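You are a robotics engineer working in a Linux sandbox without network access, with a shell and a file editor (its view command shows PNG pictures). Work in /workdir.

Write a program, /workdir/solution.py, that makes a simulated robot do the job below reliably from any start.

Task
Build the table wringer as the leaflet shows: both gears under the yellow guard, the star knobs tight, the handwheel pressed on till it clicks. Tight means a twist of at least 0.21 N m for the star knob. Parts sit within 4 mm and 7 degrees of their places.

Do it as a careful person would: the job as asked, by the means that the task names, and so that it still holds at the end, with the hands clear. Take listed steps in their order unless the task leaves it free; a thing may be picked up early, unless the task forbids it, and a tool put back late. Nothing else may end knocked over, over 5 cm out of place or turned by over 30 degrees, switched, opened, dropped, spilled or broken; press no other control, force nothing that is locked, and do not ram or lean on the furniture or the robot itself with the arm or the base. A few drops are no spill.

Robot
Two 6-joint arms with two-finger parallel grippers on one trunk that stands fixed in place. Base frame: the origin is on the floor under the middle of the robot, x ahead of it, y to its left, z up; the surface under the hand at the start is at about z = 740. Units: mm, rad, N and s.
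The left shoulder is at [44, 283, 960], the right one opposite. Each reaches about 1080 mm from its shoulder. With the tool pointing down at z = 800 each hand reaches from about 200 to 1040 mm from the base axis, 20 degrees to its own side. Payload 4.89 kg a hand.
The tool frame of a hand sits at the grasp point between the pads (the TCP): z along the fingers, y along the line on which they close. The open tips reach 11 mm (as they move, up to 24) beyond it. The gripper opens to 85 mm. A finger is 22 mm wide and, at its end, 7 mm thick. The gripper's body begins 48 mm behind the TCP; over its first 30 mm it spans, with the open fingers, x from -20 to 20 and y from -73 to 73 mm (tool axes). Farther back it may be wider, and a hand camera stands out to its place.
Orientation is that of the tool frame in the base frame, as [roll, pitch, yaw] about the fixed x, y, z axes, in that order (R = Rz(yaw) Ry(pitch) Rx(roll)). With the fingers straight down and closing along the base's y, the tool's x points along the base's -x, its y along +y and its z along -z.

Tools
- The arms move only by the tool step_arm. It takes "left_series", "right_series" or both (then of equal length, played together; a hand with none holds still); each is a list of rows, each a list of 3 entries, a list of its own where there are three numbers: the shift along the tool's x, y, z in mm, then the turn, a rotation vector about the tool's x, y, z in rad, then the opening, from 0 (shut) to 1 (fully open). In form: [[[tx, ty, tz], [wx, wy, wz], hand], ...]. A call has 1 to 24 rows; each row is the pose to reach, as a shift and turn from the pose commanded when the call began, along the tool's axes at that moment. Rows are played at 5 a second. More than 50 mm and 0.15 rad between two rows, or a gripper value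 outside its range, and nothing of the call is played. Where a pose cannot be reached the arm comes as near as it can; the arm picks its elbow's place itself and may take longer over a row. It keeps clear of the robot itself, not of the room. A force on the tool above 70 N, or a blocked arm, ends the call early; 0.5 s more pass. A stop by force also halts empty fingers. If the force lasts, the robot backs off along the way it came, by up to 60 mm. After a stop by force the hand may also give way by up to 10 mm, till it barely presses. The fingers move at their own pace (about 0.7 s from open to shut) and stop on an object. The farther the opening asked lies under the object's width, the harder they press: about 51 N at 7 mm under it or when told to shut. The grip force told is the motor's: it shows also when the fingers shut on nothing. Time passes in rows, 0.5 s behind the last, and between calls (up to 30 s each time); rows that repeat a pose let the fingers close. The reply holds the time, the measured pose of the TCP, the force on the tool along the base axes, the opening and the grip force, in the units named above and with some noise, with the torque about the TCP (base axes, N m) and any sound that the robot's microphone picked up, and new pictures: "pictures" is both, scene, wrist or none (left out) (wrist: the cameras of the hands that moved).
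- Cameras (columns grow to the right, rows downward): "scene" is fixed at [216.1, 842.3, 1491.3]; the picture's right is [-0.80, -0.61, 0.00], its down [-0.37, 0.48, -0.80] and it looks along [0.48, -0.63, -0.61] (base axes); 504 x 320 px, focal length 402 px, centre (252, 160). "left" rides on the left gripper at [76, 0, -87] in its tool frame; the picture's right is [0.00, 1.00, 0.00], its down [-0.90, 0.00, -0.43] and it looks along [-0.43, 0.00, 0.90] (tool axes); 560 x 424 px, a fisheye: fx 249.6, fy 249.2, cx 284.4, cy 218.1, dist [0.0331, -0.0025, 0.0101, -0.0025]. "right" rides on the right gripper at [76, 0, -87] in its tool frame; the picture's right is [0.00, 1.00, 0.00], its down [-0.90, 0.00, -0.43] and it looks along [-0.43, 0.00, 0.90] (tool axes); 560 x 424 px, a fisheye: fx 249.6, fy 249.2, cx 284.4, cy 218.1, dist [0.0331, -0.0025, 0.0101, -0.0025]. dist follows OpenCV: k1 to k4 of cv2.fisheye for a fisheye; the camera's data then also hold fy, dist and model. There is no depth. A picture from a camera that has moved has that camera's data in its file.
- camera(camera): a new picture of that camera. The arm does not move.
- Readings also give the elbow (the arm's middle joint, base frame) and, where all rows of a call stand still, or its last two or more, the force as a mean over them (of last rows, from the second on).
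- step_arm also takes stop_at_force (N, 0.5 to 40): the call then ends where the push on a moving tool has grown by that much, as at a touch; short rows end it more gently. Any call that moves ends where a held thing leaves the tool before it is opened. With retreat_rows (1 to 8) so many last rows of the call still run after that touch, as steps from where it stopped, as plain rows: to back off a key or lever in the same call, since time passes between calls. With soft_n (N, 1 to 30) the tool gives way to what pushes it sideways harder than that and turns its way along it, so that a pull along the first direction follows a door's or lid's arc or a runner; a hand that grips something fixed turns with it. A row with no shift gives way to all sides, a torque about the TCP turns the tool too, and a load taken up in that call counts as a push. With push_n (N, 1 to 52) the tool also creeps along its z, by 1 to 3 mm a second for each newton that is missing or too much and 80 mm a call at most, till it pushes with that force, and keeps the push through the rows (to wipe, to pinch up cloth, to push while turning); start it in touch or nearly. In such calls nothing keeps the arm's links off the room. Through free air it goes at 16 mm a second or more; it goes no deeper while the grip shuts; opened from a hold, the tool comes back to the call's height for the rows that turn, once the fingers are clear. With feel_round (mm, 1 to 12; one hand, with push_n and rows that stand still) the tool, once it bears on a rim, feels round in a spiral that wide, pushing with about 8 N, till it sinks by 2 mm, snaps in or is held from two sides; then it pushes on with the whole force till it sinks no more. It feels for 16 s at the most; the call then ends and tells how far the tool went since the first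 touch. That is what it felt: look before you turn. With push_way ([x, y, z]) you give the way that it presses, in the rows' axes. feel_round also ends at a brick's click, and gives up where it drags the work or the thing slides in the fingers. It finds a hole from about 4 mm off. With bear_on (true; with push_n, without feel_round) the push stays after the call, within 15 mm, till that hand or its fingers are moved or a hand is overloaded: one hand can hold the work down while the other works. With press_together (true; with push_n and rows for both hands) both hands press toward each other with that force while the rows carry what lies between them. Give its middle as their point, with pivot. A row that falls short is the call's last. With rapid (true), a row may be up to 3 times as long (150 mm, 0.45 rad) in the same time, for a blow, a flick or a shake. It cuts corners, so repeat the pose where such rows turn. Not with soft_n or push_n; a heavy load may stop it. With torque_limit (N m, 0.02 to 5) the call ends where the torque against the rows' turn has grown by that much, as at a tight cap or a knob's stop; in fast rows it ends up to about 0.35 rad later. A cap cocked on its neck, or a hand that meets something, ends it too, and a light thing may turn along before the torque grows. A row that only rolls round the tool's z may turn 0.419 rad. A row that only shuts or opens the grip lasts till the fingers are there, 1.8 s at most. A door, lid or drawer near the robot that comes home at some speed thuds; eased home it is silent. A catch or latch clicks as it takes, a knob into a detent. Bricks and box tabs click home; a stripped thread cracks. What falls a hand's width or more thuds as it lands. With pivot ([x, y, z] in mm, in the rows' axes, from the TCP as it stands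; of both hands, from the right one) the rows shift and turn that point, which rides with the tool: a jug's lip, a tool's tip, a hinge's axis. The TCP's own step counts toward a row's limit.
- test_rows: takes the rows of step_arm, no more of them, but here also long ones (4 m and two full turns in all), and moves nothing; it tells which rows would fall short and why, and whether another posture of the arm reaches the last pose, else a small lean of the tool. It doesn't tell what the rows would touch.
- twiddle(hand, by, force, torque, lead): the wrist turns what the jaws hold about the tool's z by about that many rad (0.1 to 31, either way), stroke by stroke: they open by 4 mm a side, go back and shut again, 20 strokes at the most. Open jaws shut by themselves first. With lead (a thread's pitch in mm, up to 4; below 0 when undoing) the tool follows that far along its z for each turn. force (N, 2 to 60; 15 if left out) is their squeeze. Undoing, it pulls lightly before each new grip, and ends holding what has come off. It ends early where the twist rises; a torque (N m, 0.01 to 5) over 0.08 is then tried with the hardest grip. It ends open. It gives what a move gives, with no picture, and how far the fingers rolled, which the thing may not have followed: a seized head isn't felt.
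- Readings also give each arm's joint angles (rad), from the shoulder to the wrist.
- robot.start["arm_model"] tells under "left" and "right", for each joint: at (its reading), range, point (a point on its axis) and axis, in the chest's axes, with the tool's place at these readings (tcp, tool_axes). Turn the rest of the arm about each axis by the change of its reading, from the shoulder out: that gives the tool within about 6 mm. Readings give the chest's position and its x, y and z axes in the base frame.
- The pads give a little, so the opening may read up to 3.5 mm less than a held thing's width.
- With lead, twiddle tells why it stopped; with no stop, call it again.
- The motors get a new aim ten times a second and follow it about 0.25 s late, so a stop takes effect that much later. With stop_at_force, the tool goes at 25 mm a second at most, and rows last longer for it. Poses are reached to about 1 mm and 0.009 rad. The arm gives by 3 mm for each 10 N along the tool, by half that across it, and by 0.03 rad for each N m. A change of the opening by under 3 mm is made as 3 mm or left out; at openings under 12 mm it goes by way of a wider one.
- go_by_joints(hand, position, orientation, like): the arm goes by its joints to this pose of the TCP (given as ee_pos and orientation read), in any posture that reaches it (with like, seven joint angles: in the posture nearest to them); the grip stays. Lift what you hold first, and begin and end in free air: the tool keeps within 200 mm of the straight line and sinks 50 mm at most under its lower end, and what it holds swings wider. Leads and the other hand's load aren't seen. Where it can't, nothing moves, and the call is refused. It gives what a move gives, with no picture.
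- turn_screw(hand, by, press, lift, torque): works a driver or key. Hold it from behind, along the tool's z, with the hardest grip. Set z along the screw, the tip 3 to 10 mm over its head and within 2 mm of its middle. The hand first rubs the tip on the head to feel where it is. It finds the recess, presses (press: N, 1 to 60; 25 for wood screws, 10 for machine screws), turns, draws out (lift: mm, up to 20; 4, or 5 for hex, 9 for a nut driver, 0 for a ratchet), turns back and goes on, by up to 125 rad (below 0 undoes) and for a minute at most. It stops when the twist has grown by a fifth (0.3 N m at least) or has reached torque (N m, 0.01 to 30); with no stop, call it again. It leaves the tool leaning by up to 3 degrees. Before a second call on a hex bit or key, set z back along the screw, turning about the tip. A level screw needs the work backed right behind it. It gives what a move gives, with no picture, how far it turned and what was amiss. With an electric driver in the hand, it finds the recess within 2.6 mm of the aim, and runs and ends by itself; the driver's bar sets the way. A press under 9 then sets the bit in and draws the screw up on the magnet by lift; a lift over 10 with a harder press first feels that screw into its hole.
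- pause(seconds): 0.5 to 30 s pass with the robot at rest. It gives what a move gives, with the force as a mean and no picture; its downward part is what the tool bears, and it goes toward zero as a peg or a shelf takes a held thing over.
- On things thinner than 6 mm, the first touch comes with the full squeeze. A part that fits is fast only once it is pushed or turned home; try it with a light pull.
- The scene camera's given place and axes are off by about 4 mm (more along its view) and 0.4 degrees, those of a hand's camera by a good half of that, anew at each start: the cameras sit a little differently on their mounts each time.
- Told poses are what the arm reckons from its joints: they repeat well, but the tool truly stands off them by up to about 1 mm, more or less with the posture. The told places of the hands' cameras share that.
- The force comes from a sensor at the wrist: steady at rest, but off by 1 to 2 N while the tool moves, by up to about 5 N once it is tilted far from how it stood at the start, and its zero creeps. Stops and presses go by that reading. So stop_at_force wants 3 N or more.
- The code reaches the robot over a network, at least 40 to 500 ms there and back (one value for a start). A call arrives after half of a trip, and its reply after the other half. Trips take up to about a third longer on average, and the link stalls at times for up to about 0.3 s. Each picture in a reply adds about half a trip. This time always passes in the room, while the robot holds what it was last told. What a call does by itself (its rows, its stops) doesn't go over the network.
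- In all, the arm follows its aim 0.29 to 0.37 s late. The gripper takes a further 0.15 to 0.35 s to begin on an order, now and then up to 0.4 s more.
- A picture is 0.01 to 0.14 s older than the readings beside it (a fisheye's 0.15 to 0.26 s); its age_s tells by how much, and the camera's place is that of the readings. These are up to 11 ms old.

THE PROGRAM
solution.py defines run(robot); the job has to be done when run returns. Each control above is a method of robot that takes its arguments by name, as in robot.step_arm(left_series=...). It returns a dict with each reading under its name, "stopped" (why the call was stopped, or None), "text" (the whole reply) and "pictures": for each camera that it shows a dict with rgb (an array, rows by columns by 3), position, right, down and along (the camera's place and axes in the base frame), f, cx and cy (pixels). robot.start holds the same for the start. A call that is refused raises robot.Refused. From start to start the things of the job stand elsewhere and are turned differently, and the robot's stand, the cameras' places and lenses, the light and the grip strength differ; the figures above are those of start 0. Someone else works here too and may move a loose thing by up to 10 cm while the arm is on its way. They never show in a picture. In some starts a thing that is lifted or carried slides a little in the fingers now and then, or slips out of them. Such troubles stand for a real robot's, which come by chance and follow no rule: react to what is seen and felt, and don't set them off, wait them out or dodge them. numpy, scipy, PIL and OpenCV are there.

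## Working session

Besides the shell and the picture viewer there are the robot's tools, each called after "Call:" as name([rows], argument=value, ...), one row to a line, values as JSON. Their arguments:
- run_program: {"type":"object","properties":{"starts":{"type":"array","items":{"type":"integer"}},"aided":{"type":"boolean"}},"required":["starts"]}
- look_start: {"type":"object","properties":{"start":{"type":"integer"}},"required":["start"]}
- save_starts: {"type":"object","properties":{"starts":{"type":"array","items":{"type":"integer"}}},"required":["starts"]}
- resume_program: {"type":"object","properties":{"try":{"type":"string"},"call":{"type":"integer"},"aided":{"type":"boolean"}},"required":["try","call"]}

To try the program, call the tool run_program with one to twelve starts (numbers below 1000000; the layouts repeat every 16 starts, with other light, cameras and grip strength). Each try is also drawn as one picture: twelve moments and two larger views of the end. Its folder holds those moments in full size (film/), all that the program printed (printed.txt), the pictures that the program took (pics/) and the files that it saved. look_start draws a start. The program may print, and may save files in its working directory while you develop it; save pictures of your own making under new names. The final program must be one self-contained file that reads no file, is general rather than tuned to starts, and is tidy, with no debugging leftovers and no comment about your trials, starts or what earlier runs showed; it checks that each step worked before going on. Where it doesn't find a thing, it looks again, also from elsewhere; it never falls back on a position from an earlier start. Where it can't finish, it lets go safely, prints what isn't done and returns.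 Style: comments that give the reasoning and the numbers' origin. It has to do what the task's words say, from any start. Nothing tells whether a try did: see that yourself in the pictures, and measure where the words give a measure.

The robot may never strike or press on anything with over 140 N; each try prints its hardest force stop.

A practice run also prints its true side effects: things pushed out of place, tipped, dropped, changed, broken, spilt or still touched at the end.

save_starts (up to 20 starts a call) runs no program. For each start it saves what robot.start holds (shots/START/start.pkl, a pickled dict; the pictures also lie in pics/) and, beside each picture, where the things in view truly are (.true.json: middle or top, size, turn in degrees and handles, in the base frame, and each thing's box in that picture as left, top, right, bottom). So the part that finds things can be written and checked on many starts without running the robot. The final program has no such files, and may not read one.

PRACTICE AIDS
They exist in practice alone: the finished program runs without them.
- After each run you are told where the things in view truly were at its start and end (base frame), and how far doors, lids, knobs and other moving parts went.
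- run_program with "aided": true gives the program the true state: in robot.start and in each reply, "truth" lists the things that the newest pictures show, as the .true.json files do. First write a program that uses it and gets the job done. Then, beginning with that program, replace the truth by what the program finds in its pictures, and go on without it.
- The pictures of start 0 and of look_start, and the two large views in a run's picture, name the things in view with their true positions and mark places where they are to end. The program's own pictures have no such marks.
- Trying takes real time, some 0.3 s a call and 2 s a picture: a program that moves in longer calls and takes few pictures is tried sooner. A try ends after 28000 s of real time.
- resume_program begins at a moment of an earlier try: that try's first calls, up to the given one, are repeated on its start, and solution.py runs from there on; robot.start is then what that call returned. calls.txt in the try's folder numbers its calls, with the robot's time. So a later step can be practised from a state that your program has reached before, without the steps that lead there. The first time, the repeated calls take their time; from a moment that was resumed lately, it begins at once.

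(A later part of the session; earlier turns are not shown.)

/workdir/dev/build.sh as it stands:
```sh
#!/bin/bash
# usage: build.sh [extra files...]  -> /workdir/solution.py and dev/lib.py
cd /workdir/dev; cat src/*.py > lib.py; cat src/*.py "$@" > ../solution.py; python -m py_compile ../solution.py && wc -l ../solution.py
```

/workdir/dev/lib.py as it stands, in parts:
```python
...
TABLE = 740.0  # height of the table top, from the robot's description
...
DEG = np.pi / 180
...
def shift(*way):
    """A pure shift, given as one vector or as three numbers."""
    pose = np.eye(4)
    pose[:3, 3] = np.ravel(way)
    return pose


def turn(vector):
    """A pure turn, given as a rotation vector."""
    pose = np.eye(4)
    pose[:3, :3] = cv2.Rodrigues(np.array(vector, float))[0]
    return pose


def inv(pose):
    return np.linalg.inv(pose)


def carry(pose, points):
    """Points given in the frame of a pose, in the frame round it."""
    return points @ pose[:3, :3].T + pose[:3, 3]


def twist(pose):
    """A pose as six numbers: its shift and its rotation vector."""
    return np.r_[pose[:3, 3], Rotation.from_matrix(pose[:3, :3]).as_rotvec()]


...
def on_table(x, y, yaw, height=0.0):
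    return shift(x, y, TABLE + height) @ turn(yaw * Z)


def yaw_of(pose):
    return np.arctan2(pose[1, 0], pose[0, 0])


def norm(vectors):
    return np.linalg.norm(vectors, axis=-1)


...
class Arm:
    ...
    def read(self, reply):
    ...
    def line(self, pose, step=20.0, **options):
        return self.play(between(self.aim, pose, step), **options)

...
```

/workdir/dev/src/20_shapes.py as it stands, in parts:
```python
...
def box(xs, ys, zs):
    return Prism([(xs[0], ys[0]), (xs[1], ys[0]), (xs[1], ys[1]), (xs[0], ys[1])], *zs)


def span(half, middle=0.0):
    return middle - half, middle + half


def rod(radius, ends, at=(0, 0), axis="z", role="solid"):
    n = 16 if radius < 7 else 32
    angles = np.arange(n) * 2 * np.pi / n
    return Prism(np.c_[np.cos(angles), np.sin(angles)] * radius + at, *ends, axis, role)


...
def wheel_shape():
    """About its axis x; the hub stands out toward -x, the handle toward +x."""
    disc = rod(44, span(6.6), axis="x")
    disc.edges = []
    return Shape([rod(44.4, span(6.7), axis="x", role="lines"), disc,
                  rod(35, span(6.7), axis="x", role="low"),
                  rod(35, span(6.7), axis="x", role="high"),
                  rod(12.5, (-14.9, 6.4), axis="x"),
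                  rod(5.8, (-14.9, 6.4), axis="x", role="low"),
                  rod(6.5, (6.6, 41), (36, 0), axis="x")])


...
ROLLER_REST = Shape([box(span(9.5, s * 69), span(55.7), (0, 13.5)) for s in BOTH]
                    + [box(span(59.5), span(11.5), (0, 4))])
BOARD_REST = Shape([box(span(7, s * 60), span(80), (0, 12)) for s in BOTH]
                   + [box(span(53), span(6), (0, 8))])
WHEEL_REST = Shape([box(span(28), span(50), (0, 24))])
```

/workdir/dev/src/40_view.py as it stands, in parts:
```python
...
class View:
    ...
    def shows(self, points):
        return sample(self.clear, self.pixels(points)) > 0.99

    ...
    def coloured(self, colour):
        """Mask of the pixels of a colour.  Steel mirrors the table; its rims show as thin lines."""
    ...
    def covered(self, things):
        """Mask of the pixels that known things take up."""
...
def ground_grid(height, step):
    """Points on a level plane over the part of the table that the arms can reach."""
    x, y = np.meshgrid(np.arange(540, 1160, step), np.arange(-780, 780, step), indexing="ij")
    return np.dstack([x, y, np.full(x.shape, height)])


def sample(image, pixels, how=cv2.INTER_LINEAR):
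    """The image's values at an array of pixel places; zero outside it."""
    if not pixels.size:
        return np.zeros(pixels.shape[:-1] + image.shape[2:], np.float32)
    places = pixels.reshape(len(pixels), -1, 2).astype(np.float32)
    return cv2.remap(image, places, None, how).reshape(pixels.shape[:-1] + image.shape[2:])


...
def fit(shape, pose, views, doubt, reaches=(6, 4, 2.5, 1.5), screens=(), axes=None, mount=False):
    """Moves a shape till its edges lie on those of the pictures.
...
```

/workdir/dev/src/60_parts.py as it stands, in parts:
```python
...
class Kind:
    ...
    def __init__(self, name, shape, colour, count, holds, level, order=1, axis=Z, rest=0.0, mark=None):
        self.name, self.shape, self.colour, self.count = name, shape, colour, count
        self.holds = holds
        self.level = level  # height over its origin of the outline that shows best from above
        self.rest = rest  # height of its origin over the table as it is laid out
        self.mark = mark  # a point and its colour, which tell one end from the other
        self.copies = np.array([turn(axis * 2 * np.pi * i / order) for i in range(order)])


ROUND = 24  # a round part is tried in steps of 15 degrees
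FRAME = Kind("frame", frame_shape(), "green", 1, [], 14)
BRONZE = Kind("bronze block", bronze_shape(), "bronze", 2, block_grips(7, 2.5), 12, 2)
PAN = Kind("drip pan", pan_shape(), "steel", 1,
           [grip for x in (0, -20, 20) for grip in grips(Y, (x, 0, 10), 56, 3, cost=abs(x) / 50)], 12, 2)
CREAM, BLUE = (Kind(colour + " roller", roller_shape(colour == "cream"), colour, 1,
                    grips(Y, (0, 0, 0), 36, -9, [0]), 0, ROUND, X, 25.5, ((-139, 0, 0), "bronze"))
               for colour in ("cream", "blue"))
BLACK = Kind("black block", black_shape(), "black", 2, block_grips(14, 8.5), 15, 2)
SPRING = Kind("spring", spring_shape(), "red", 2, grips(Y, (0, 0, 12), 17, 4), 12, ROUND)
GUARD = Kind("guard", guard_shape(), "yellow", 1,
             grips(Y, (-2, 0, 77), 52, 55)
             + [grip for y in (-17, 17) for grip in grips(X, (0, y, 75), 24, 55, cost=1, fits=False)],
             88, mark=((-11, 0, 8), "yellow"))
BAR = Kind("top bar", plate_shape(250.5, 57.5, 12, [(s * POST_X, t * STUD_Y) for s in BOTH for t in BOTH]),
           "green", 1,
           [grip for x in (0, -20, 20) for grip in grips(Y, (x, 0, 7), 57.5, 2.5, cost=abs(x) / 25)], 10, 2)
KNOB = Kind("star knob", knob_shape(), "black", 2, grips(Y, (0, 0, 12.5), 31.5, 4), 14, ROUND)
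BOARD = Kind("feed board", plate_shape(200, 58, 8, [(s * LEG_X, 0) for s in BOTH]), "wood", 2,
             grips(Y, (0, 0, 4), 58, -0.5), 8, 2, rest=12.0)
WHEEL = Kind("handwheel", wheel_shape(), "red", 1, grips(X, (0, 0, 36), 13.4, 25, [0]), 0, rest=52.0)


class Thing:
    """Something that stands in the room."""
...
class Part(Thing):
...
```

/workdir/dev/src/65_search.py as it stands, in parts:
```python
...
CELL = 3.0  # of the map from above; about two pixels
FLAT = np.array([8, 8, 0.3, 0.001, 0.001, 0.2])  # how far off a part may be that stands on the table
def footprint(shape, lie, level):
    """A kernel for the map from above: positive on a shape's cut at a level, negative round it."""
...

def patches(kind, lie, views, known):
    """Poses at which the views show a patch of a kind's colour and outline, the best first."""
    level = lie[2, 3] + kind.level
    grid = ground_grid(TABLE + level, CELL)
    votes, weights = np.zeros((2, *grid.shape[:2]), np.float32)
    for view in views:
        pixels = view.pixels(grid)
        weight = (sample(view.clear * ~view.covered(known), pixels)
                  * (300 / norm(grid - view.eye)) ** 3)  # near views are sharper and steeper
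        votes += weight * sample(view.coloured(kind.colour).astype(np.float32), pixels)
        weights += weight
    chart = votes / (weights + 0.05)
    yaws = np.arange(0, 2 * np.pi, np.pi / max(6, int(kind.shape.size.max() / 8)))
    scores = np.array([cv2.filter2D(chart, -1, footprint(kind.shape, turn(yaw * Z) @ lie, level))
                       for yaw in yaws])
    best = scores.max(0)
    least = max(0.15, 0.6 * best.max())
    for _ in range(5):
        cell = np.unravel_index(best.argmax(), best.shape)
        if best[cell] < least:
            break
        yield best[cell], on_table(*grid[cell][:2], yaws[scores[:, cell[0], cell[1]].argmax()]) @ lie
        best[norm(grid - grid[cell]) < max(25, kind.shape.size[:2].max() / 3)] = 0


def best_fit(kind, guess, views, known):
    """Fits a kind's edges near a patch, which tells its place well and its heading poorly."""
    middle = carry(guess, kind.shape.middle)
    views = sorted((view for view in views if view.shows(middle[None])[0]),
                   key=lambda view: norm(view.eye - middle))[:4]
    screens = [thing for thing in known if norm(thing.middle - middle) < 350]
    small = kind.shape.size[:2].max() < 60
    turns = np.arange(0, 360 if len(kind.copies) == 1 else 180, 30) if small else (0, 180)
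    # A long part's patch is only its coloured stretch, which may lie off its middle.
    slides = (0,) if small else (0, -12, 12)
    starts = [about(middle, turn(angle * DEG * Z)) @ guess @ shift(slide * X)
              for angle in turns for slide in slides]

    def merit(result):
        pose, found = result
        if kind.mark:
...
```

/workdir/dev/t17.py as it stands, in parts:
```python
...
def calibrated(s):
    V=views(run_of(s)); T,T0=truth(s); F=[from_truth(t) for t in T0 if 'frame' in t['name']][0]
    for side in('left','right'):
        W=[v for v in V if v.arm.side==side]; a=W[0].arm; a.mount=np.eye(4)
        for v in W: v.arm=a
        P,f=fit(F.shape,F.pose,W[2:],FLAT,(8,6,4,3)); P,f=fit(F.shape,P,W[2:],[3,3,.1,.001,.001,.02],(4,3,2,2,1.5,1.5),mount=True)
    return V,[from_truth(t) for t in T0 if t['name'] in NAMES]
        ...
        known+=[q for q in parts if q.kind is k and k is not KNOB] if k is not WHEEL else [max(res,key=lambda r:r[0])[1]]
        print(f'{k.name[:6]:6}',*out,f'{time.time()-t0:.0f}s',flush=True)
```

View /workdir/view/a.png

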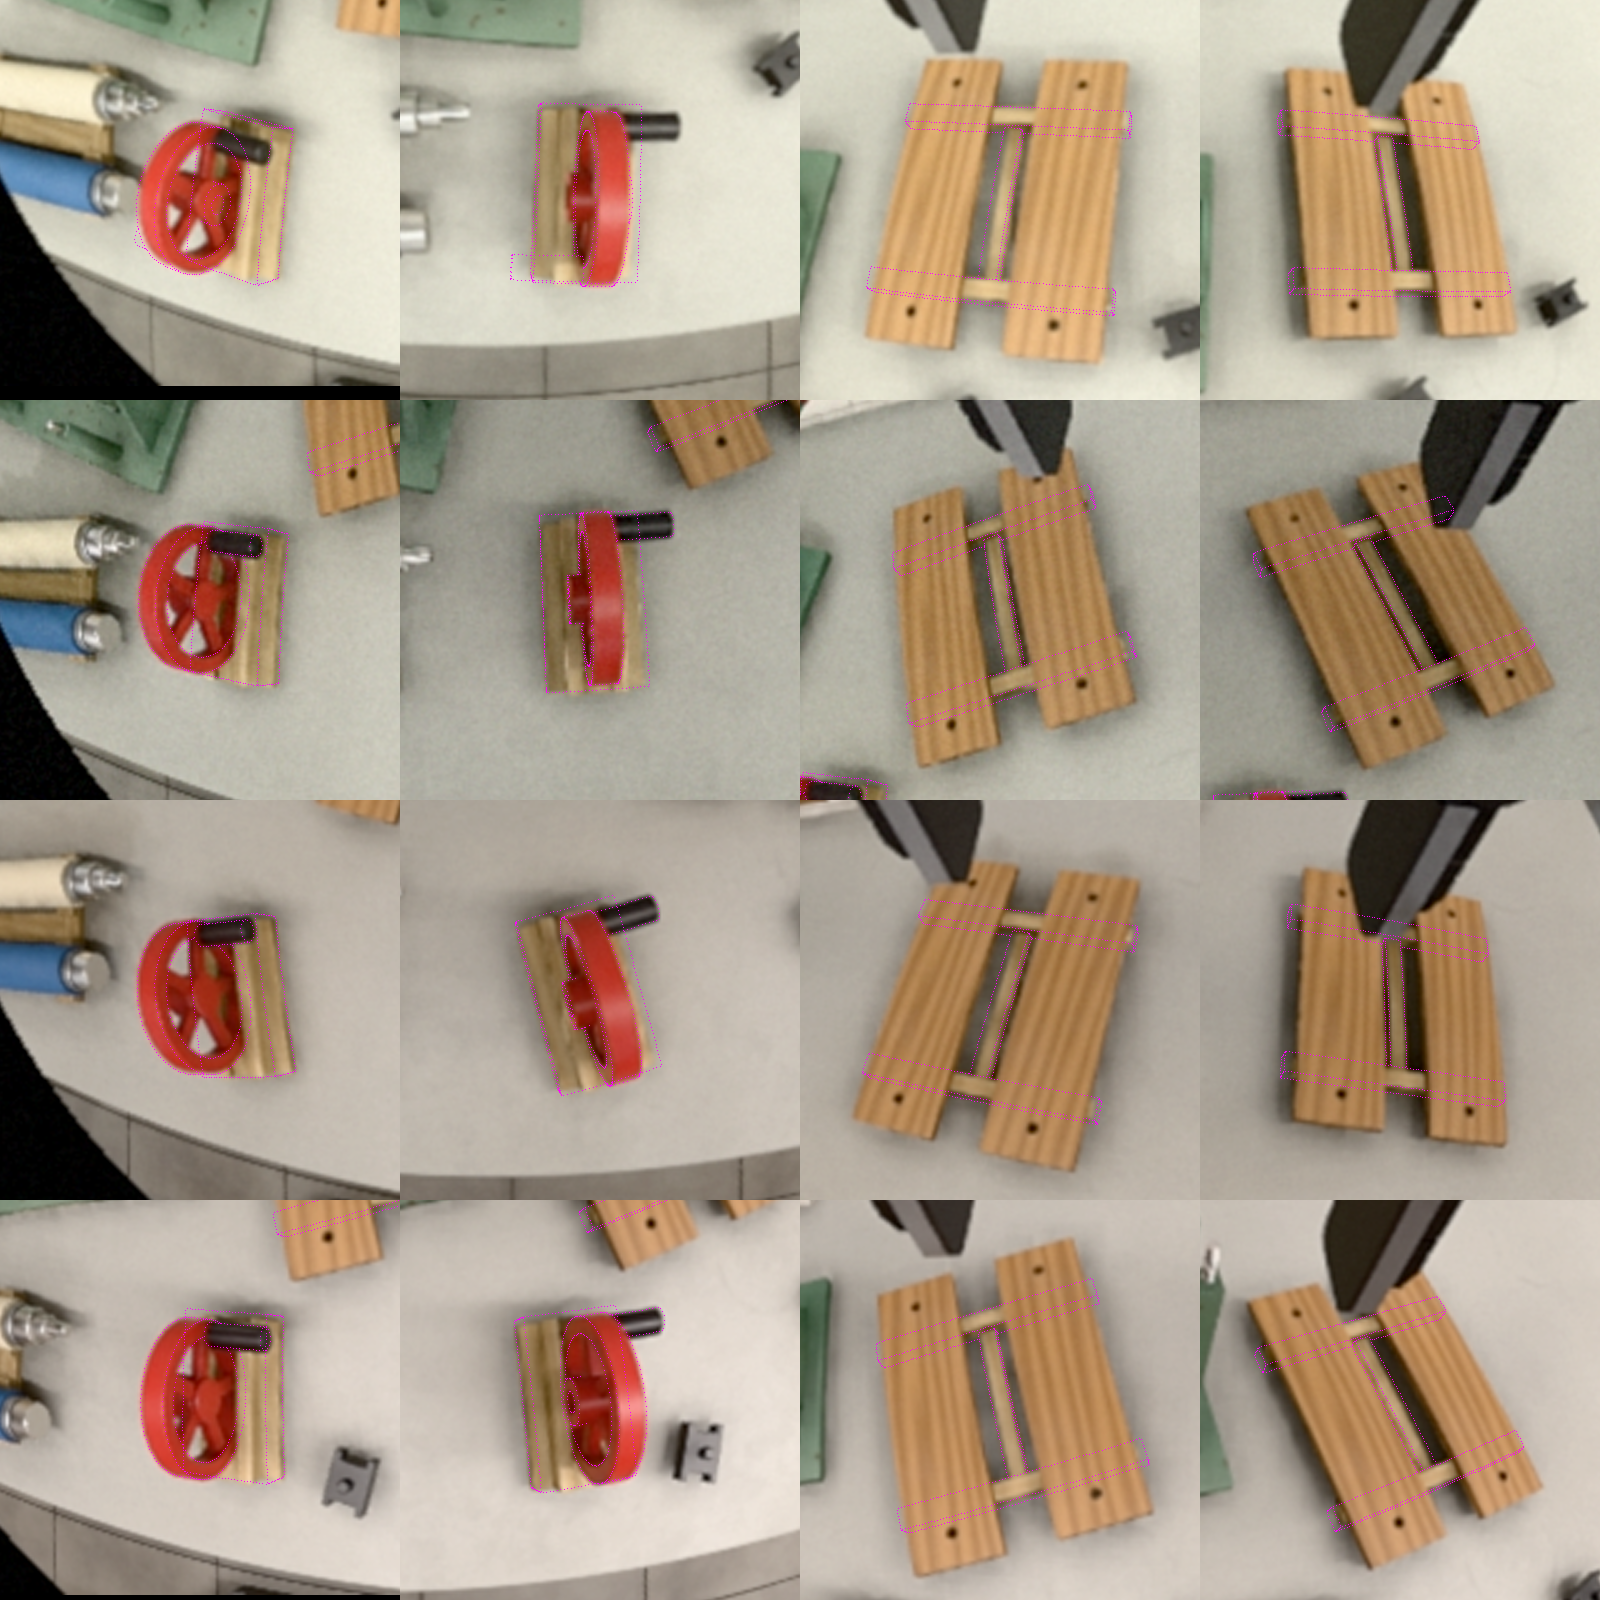

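```bash
cd /workdir/dev; python - <<'E'
p='src/20_shapes.py'; s=open(p).read()
s=s.replace('rod(6.5, (6.6, 41), (36, 0), axis="x")','rod(6.5, (6.6, 41), (36, -2), axis="x")')
s=s.replace("box(span(7, s * 60), span(80), (0, 12))","box(span(7, s * 62), span(80), (0, 12))").replace("box(span(53), span(6), (0, 8))","box(span(55), span(6), (0, 8))")
open(p,'w').write(s)
p='src/60_parts.py'; s=open(p).read()
s=s.replace('25, [0]), 0, rest=52.0)','25, [0]), 0,\n             rest=53.0, mark=((28, 36, -2), "black"))')
s=s.replace("        self.copies =","        self.period = 2 * np.pi / (min(order, 6) if axis is Z else 1)  # of its look from above\n        self.copies =")
open(p,'w').write(s)
p='src/65_search.py'; s=open(p).read()
a=s.index('def patches(')
s=s[:a]+'''def patches(kind, lie, views, known):
    """Where the views show patches of a kind's colour and outline: for each, poses to try."""
    level = lie[2, 3] + kind.level
    grid = ground_grid(TABLE + level, CELL)
    votes, weights = np.zeros((2, *grid.shape[:2]), np.float32)
    for view in views:
        pixels = view.pixels(grid)
        weight = (sample(view.clear * ~view.covered(known), pixels)
                  * (300 / norm(grid - view.eye)) ** 3)  # near views are sharper and steeper
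        votes += weight * sample(np.float32(view.coloured(kind.colour)), pixels)
        weights += weight
    chart = votes / (weights + 0.05)
    length = kind.shape.size[:2].max()
    yaws = np.arange(0, kind.period - 0.01, np.pi / max(6, int(length / 8)))
    scores = np.array([cv2.filter2D(chart, -1, footprint(kind.shape, turn(yaw * Z) @ lie, level))
                       for yaw in yaws])
    best = scores.max(0)
    least = max(0.15, 0.6 * best.max())
    for _ in range(5):
        row, column = np.unravel_index(best.argmax(), best.shape)
        if best[row, column] < least:
            break
        near = norm(grid - grid[row, column]) < max(20, length / 3)
        best[near] = 0
        poses = [on_table(*grid[near][score[near].argmax(), :2], yaw) @ lie
                 for yaw, score in zip(yaws, scores)]
        if length > 60:  # a long patch tells the heading but for a half turn, and its ends poorly
            first = scores[:, row, column].argmax()
            ends = poses[first % round(np.pi / yaws[1])::round(np.pi / yaws[1])]
            poses = [pose @ shift(slide * X) for pose in ends for slide in (0, -12, 12)]
        yield poses


def best_fit(kind, guesses, views, known):
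    """Fits a kind's edges from several first guesses; gives the best pose and the share found."""
    middle = carry(guesses[0], kind.shape.middle)
    views = sorted((view for view in views if view.shows(middle[None])[0]),
                   key=lambda view: norm(view.eye - middle))[:4]
    screens = [thing for thing in known if norm(thing.middle - middle) < 350]
    marks = [np.float32(view.coloured(kind.mark[1])) for view in views] if kind.mark else []

    def merit(result):
        pose, found = result
        return found + sum(0.3 / len(marks) * sample(mask, view.pixels(carry(pose, np.array([kind.mark[0]]))))[0]
                           for mask, view in zip(marks, views))

    pose, _ = max((fit(kind.shape, guess, views, FLAT, (6, 4, 3, 2), screens) for guess in guesses), key=merit)
    return fit(kind.shape, pose, views, FLAT, (3, 2, 1.5), screens)
'''
open(p,'w').write(s)
E
./build.sh dbg.py; cat > t20.py <<'E'
from t17 import *
def mid(a,b): m=(a.pose+b.pose)/2; return on_table(*m[:2,3],yaw_of(a.pose))
for s in map(int,sys.argv[1:]):
    V,parts=calibrated(s); known=[]; get=lambda k:[p for p in parts if p.kind is k]; line=[]; t0=time.time()
    for k in (FRAME,BLUE,CREAM,BOARD,WHEEL,BAR,GUARD,SPRING,BRONZE,KNOB,BLACK,PAN):
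        res=sorted([best_fit(k,g,V,known) for g in patches(k,shift(Z*k.rest),V,known)],key=lambda r:-r[1]); out=[]
        for P,f in res[:k.count+1]:
            p=Part(k,P); near=min(parts,key=lambda q:norm(q.middle-p.middle)); d=norm(near.middle-p.middle)
            a=min(norm(twist(inv(near.pose@c)@P)[3:]) for c in k.copies)/DEG
            ok=(near.kind is k and d<5 and a<10) or (k is WHEEL and abs(yaw_of(P)+np.pi/2)<.5)
            if len(out)<k.count: out.append(f'{f:.2f}'+('' if ok else f'!!!{near.kind.name[:5]},{d:.0f},{a:.0f}')); known.append(p)
            else: out.append(f'({f:.2f})' if d>5 or near.kind is not k else '')
        if len(res)<k.count: out.append('!!!missing')
        if k is CREAM: known.append(Thing(ROLLER_REST,known[1].pose@shift(0,0,-25.5)@shift((inv(known[1].pose)@known[2].pose)[:3,3]/2)))
        if k is BOARD: known.append(Thing(BOARD_REST,mid(*known[-2:])))
        if k is WHEEL: known.append(Thing(WHEEL_REST,mid(known[-1],known[-1])))
        line.append(k.name.replace('star ','').replace('feed ','')[:4]+' '+' '.join(out))
    print(s,' | '.join(line),f'{time.time()-t0:.0f}s',flush=True)
E
(python t20.py `seq 16 23` > /tmp/o1 2>&1 &) ; python t20.py `seq 24 31`; sleep 10; cat /tmp/o1
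```

```text
1072 ../solution.py
24 fram 0.65 (0.18) | blue 0.88  | crea 0.83  | boar 0.29!!!black,314,17 0.29!!!black,313,16 (0.23) | hand 0.71 (0.31) | top  0.83  | guar 0.80  | spri 0.83 0.74 | bron 0.74 0.66 | knob 0.80 0.80 (0.50) | blac 0.66 0.66 (0.24) | drip 0.71 (0.40) 17s
25 fram 0.54 | blue 0.79  | crea 0.71  | boar 0.37!!!black,301,54 0.36!!!black,299,54 (0.32) | hand 0.71 (0.23) | top  0.70 | guar 0.60 | spri 0.62 0.52 | bron 0.61 0.47 (0.25) | knob 0.62 0.50 (0.46) | blac 0.66 0.62 (0.24) | drip 0.63 (0.29) 14s
26 fram 0.60 | blue 0.83  | crea 0.86  | boar 0.44!!!black,290,50 0.40!!!black,233,51 (0.27) | hand 0.75 (0.27) | top  0.86 | guar 0.78  | spri 0.71 0.71 | bron 0.80 0.63 (0.27) | knob 0.74 0.72 (0.52) | blac 0.84 0.82 (0.41) | drip 0.65 (0.31) 16s
27 fram 0.69 | blue 0.76  | crea 0.79  | boar 0.41!!!black,396,24 0.41!!!black,399,23 (0.36) | hand 0.86 (0.31) | top  0.95 | guar 0.68  | spri 0.69 0.58 | bron 0.62 0.58 (0.27) | knob 0.72 0.64 (0.57) | blac 0.85 0.84 (0.38) | drip 0.61 14s
28 fram 0.27!!!frame,17,179 | blue 0.87  | crea 0.86  | boar 0.44!!!black,331,28 0.43!!!black,329,28 (0.38) | hand 0.76 (0.35) | top  0.94 | guar 0.76  | spri 0.87 0.78 | bron 0.83 0.70 (0.29) | knob 0.85 0.77 (0.37) | blac 0.71 0.69 (0.45) | drip 0.78 (0.49) 17s
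29 fram 0.69 (0.08) | blue 0.86  | crea 0.81  | boar 0.42!!!black,300,55 0.39!!!black,240,56 (0.33) | hand 0.80 (0.28) | top  0.97 | guar 0.88  | spri 0.91 0.84 | bron 0.81 0.71 (0.27) | knob 0.83 0.78 (0.52) | blac 0.69 0.62 (0.38) | drip 0.79 (0.41) 18s
30 fram 0.60 | blue 0.89  | crea 0.87  | boar 0.41!!!black,264,41 0.40!!!black,177,38 (0.29) | hand 0.72 (0.30) | top  0.95 | guar 0.98  | spri 0.77 0.68 | bron 0.85 0.72 (0.30) | knob 0.77 0.71 (0.47) | blac 0.67 0.63 (0.25) | drip 0.74 (0.24) 16s
31 fram 0.68 | blue 0.89  | crea 0.85  | boar 0.54!!!black,347,10 0.46!!!black,416,11 (0.38) | hand 0.75 (0.26) | top  0.94  | guar 0.83  | spri 0.86 0.83 | bron 0.83 0.70 (0.30) | knob 0.81 0.81 (0.51) | blac 0.89 0.88 (0.37) | drip 0.77 (0.40) 15s
/workdir/solution.py:830: RuntimeWarning: invalid value encountered in divide
  return (inside / inside.sum() - around / around.sum()).astype(np.float32)
16 fram 0.61 | blue 0.79  | crea 0.79  | boar 0.38!!!black,298,14 0.38!!!black,389,16 (0.33) | hand 0.75 | top  0.82  | guar 0.90  | spri 0.65 0.63 | bron 0.62 0.52 (0.28) | knob 0.76 0.72 (0.52) | blac 0.77 0.40!!!feed ,56,85  | drip 0.51 15s
17 fram 0.69 (0.17) | blue 0.88  | crea 0.79  | boar 0.42!!!black,397,6 0.41!!!black,400,6 (0.30) | hand 0.79 (0.76) | top  0.93 | guar 0.78 (0.26) | spri 0.84 0.84 | bron 0.83 0.68 (0.44) | knob 0.81 0.72 (0.49) | blac 0.80 0.67 (0.31) | drip 0.70 19s
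18 fram 0.58 (0.12) | blue 0.86  | crea 0.85  | boar 0.45!!!black,357,60 0.45!!!black,306,61 (0.23) | hand 0.70 (0.70) | top  0.91 | guar 0.69  | spri 0.68 0.65 | bron 0.59 0.55 (0.33) | knob 0.75 0.72 (0.40) | blac 0.74 0.48!!!black,6,3 (0.36) | drip 0.59 (0.31) 20s
19 fram 0.58 | blue 0.83  | crea 0.72  | boar 0.43!!!black,339,74 0.39!!!black,272,73 (0.34) | hand 0.76 (0.76) | top  0.86  | guar 0.73 | spri 0.72 0.63 | bron 0.72 0.67 | knob 0.73 0.67 (0.43) | blac 0.82 0.61 (0.41) | drip 0.59 (0.21) 14s
20 fram 0.70 | blue 0.89  | crea 0.85  | boar 0.44!!!black,242,58 0.43!!!black,396,49 (0.41) | hand 0.81 (0.29) | top  0.96 | guar 0.93  | spri 0.88 0.77 | bron 0.81 0.74 (0.29) | knob 0.83 0.81 (0.63) | blac 0.85 0.82 (0.41) | drip 0.77 14s
21 fram 0.63 | blue 0.78  | crea 0.74  | boar 0.22!!!black,362,60 0.20!!!black,410,60 (0.20) | hand 0.66 (0.20) | top  0.90 | guar 0.78 (0.26) | spri 0.79 0.77 | bron 0.73 0.65 | knob 0.83 0.71 (0.39) | blac 0.59 0.56 (0.31) | drip 0.73 (0.41) 15s
22 fram 0.60  | blue 0.76  | crea 0.80  | boar 0.44!!!black,158,23 0.41!!!black,230,22 (0.37) | hand 0.77 (0.77) | top  0.92  | guar 0.80  | spri 0.85 0.65 | bron 0.73 0.66 (0.27) | knob 0.76 0.73 (0.54) | blac 0.80 0.79 (0.36) | drip 0.66 (0.33) 17s
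23 fram 0.61 (0.10) | blue 0.81  | crea 0.85 (0.42) | boar 0.44!!!black,195,31 0.38!!!black,257,29 (0.28) | hand 0.76 (0.32) | top  0.98 | guar 0.79  | spri 0.95 0.70 | bron 0.82 0.63 (0.31) | knob 0.88 0.78 (0.47) | blac 0.70 0.65 (0.41) | drip 0.79 (0.41) 17s/workdir/solution.py:830: RuntimeWarning: invalid value encountered in divide
  return (inside / inside.sum() - around / around.sum()).astype(np.float32)
```

```bash
cd /workdir/dev; sed -i 's/"green", 1, \[\], 14)/"green", 1, [], 12)/; s/58, -0.5), 8, 2, rest=12.0)/58, -0.5), 7, 2, rest=12.0)/; s/block_grips(7, 2.5), 12, 2)/block_grips(7, 2.5), 11, 2)/' src/60_parts.py; ./build.sh dbg.py; (python t20.py `seq 16 23` > /tmp/o1 2>&1 &) ; python t20.py `seq 24 31`; sleep 10; cat /tmp/o1
```

```text
1072 ../solution.py
24 fram 0.65 (0.18) | blue 0.88  | crea 0.83  | boar 0.83 0.80 | hand 0.71 (0.24) | top  0.83  | guar 0.80  | spri 0.83 0.74 | bron 0.74 0.66 | knob 0.80 0.80 (0.50) | blac 0.66 0.66 (0.24) | drip 0.71 (0.40) 17s
25 fram 0.54 | blue 0.79  | crea 0.71  | boar 0.87 0.75  | hand 0.71 (0.23) | top  0.70 | guar 0.60 | spri 0.62 0.52 | bron 0.61 0.47 (0.23) | knob 0.62 0.50 (0.46) | blac 0.66 0.62 (0.24) | drip 0.63 (0.29) 14s
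26 fram 0.64  | blue 0.83  | crea 0.86  | boar 0.86 0.86  | hand 0.75 (0.27) | top  0.86 | guar 0.78  | spri 0.71 0.71 | bron 0.80 0.63 (0.24) | knob 0.74 0.72 (0.52) | blac 0.84 0.82 (0.45) | drip 0.65 (0.31) 17s
27 fram 0.69 | blue 0.76  | crea 0.79  | boar 0.93 0.89 | hand 0.86 (0.31) | top  0.95 | guar 0.68  | spri 0.69 0.58 | bron 0.62 0.58 (0.24) | knob 0.72 0.64 (0.57) | blac 0.85 0.84 (0.30) | drip 0.61 14s
28 fram 0.61 | blue 0.87  | crea 0.86  | boar 0.93 0.85 | hand 0.76 (0.35) | top  0.94 | guar 0.76  | spri 0.87 0.78 | bron 0.83 0.70 (0.29) | knob 0.85 0.77 (0.37) | blac 0.71 0.69 (0.42) | drip 0.78 (0.49) 17s
29 fram 0.69 (0.08) | blue 0.86  | crea 0.81  | boar 0.86 0.86  | hand 0.80 (0.28) | top  0.97 | guar 0.88  | spri 0.91 0.84 | bron 0.81 0.71 (0.27) | knob 0.83 0.78 (0.52) | blac 0.69 0.62 (0.32) | drip 0.79 (0.41) 18s
30 fram 0.60 | blue 0.89  | crea 0.87  | boar 0.88 0.88 | hand 0.72 (0.30) | top  0.95 | guar 0.98  | spri 0.77 0.68 | bron 0.85 0.72 (0.30) | knob 0.77 0.71 (0.47) | blac 0.67 0.63 (0.25) | drip 0.74 (0.24) 17s
31 fram 0.68 (0.11) | blue 0.89  | crea 0.85  | boar 0.93 0.76 | hand 0.75 (0.26) | top  0.94  | guar 0.83  | spri 0.86 0.83 | bron 0.83 0.71 (0.28) | knob 0.81 0.81 (0.51) | blac 0.89 0.88 | drip 0.77 (0.40) 17s
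16 fram 0.61 | blue 0.79  | crea 0.79  | boar 0.90 0.71 | hand 0.75 | top  0.82  | guar 0.90  | spri 0.65 0.63 | bron 0.62 0.52 (0.28) | knob 0.76 0.72 (0.52) | blac 0.77 0.40!!!black,1,67 (0.36) | drip 0.51 15s
17 fram 0.68 (0.16) | blue 0.88  | crea 0.79  | boar 0.96 0.96  | hand 0.79 (0.76) | top  0.93 | guar 0.78 (0.26) | spri 0.84 0.84 | bron 0.83 0.68 (0.42) | knob 0.81 0.72 (0.49) | blac 0.80 0.67 (0.31) | drip 0.70 18s
18 fram 0.58 (0.12) | blue 0.86  | crea 0.85  | boar 0.81 0.71 | hand 0.70 (0.70) | top  0.91 | guar 0.69  | spri 0.68 0.65 | bron 0.59 0.55 (0.29) | knob 0.75 0.72 (0.40) | blac 0.74 0.48!!!black,6,3 (0.39) | drip 0.59 (0.31) 20s
19 fram 0.58 | blue 0.83  | crea 0.72  | boar 0.96 0.96  | hand 0.76 (0.76) | top  0.86  | guar 0.73 | spri 0.72 0.63 | bron 0.72 0.67 (0.32) | knob 0.73 0.67 (0.47) | blac 0.82 0.61 (0.23) | drip 0.59 (0.21) 15s
20 fram 0.70 | blue 0.89  | crea 0.85  | boar 0.92 0.78  | hand 0.81 (0.29) | top  0.96 | guar 0.93  | spri 0.88 0.77 | bron 0.81 0.74 | knob 0.83 0.81 (0.63) | blac 0.85 0.82 (0.43) | drip 0.77 14s
21 fram 0.63 | blue 0.78  | crea 0.74  | boar 0.77 0.72 | hand 0.66 (0.20) | top  0.90 | guar 0.78 (0.26) | spri 0.79 0.77 | bron 0.73 0.65 | knob 0.83 0.71 (0.39) | blac 0.59 0.56 (0.20) | drip 0.73 (0.41) 15s
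22 fram 0.60  | blue 0.76  | crea 0.80  | boar 0.88 0.78 | hand 0.77 (0.77) | top  0.92  | guar 0.80  | spri 0.85 0.65 | bron 0.73 0.66 (0.31) | knob 0.76 0.73 (0.54) | blac 0.80 0.79 (0.29) | drip 0.66 (0.33) 18s
23 fram 0.60 (0.10) | blue 0.81  | crea 0.85 (0.42) | boar 0.90 0.79 | hand 0.76 (0.32) | top  0.98 | guar 0.79  | spri 0.95 0.70 | bron 0.82 0.63 (0.28) | knob 0.88 0.78 (0.47) | blac 0.70 0.65 (0.24) | drip 0.79 (0.41) 19s
```

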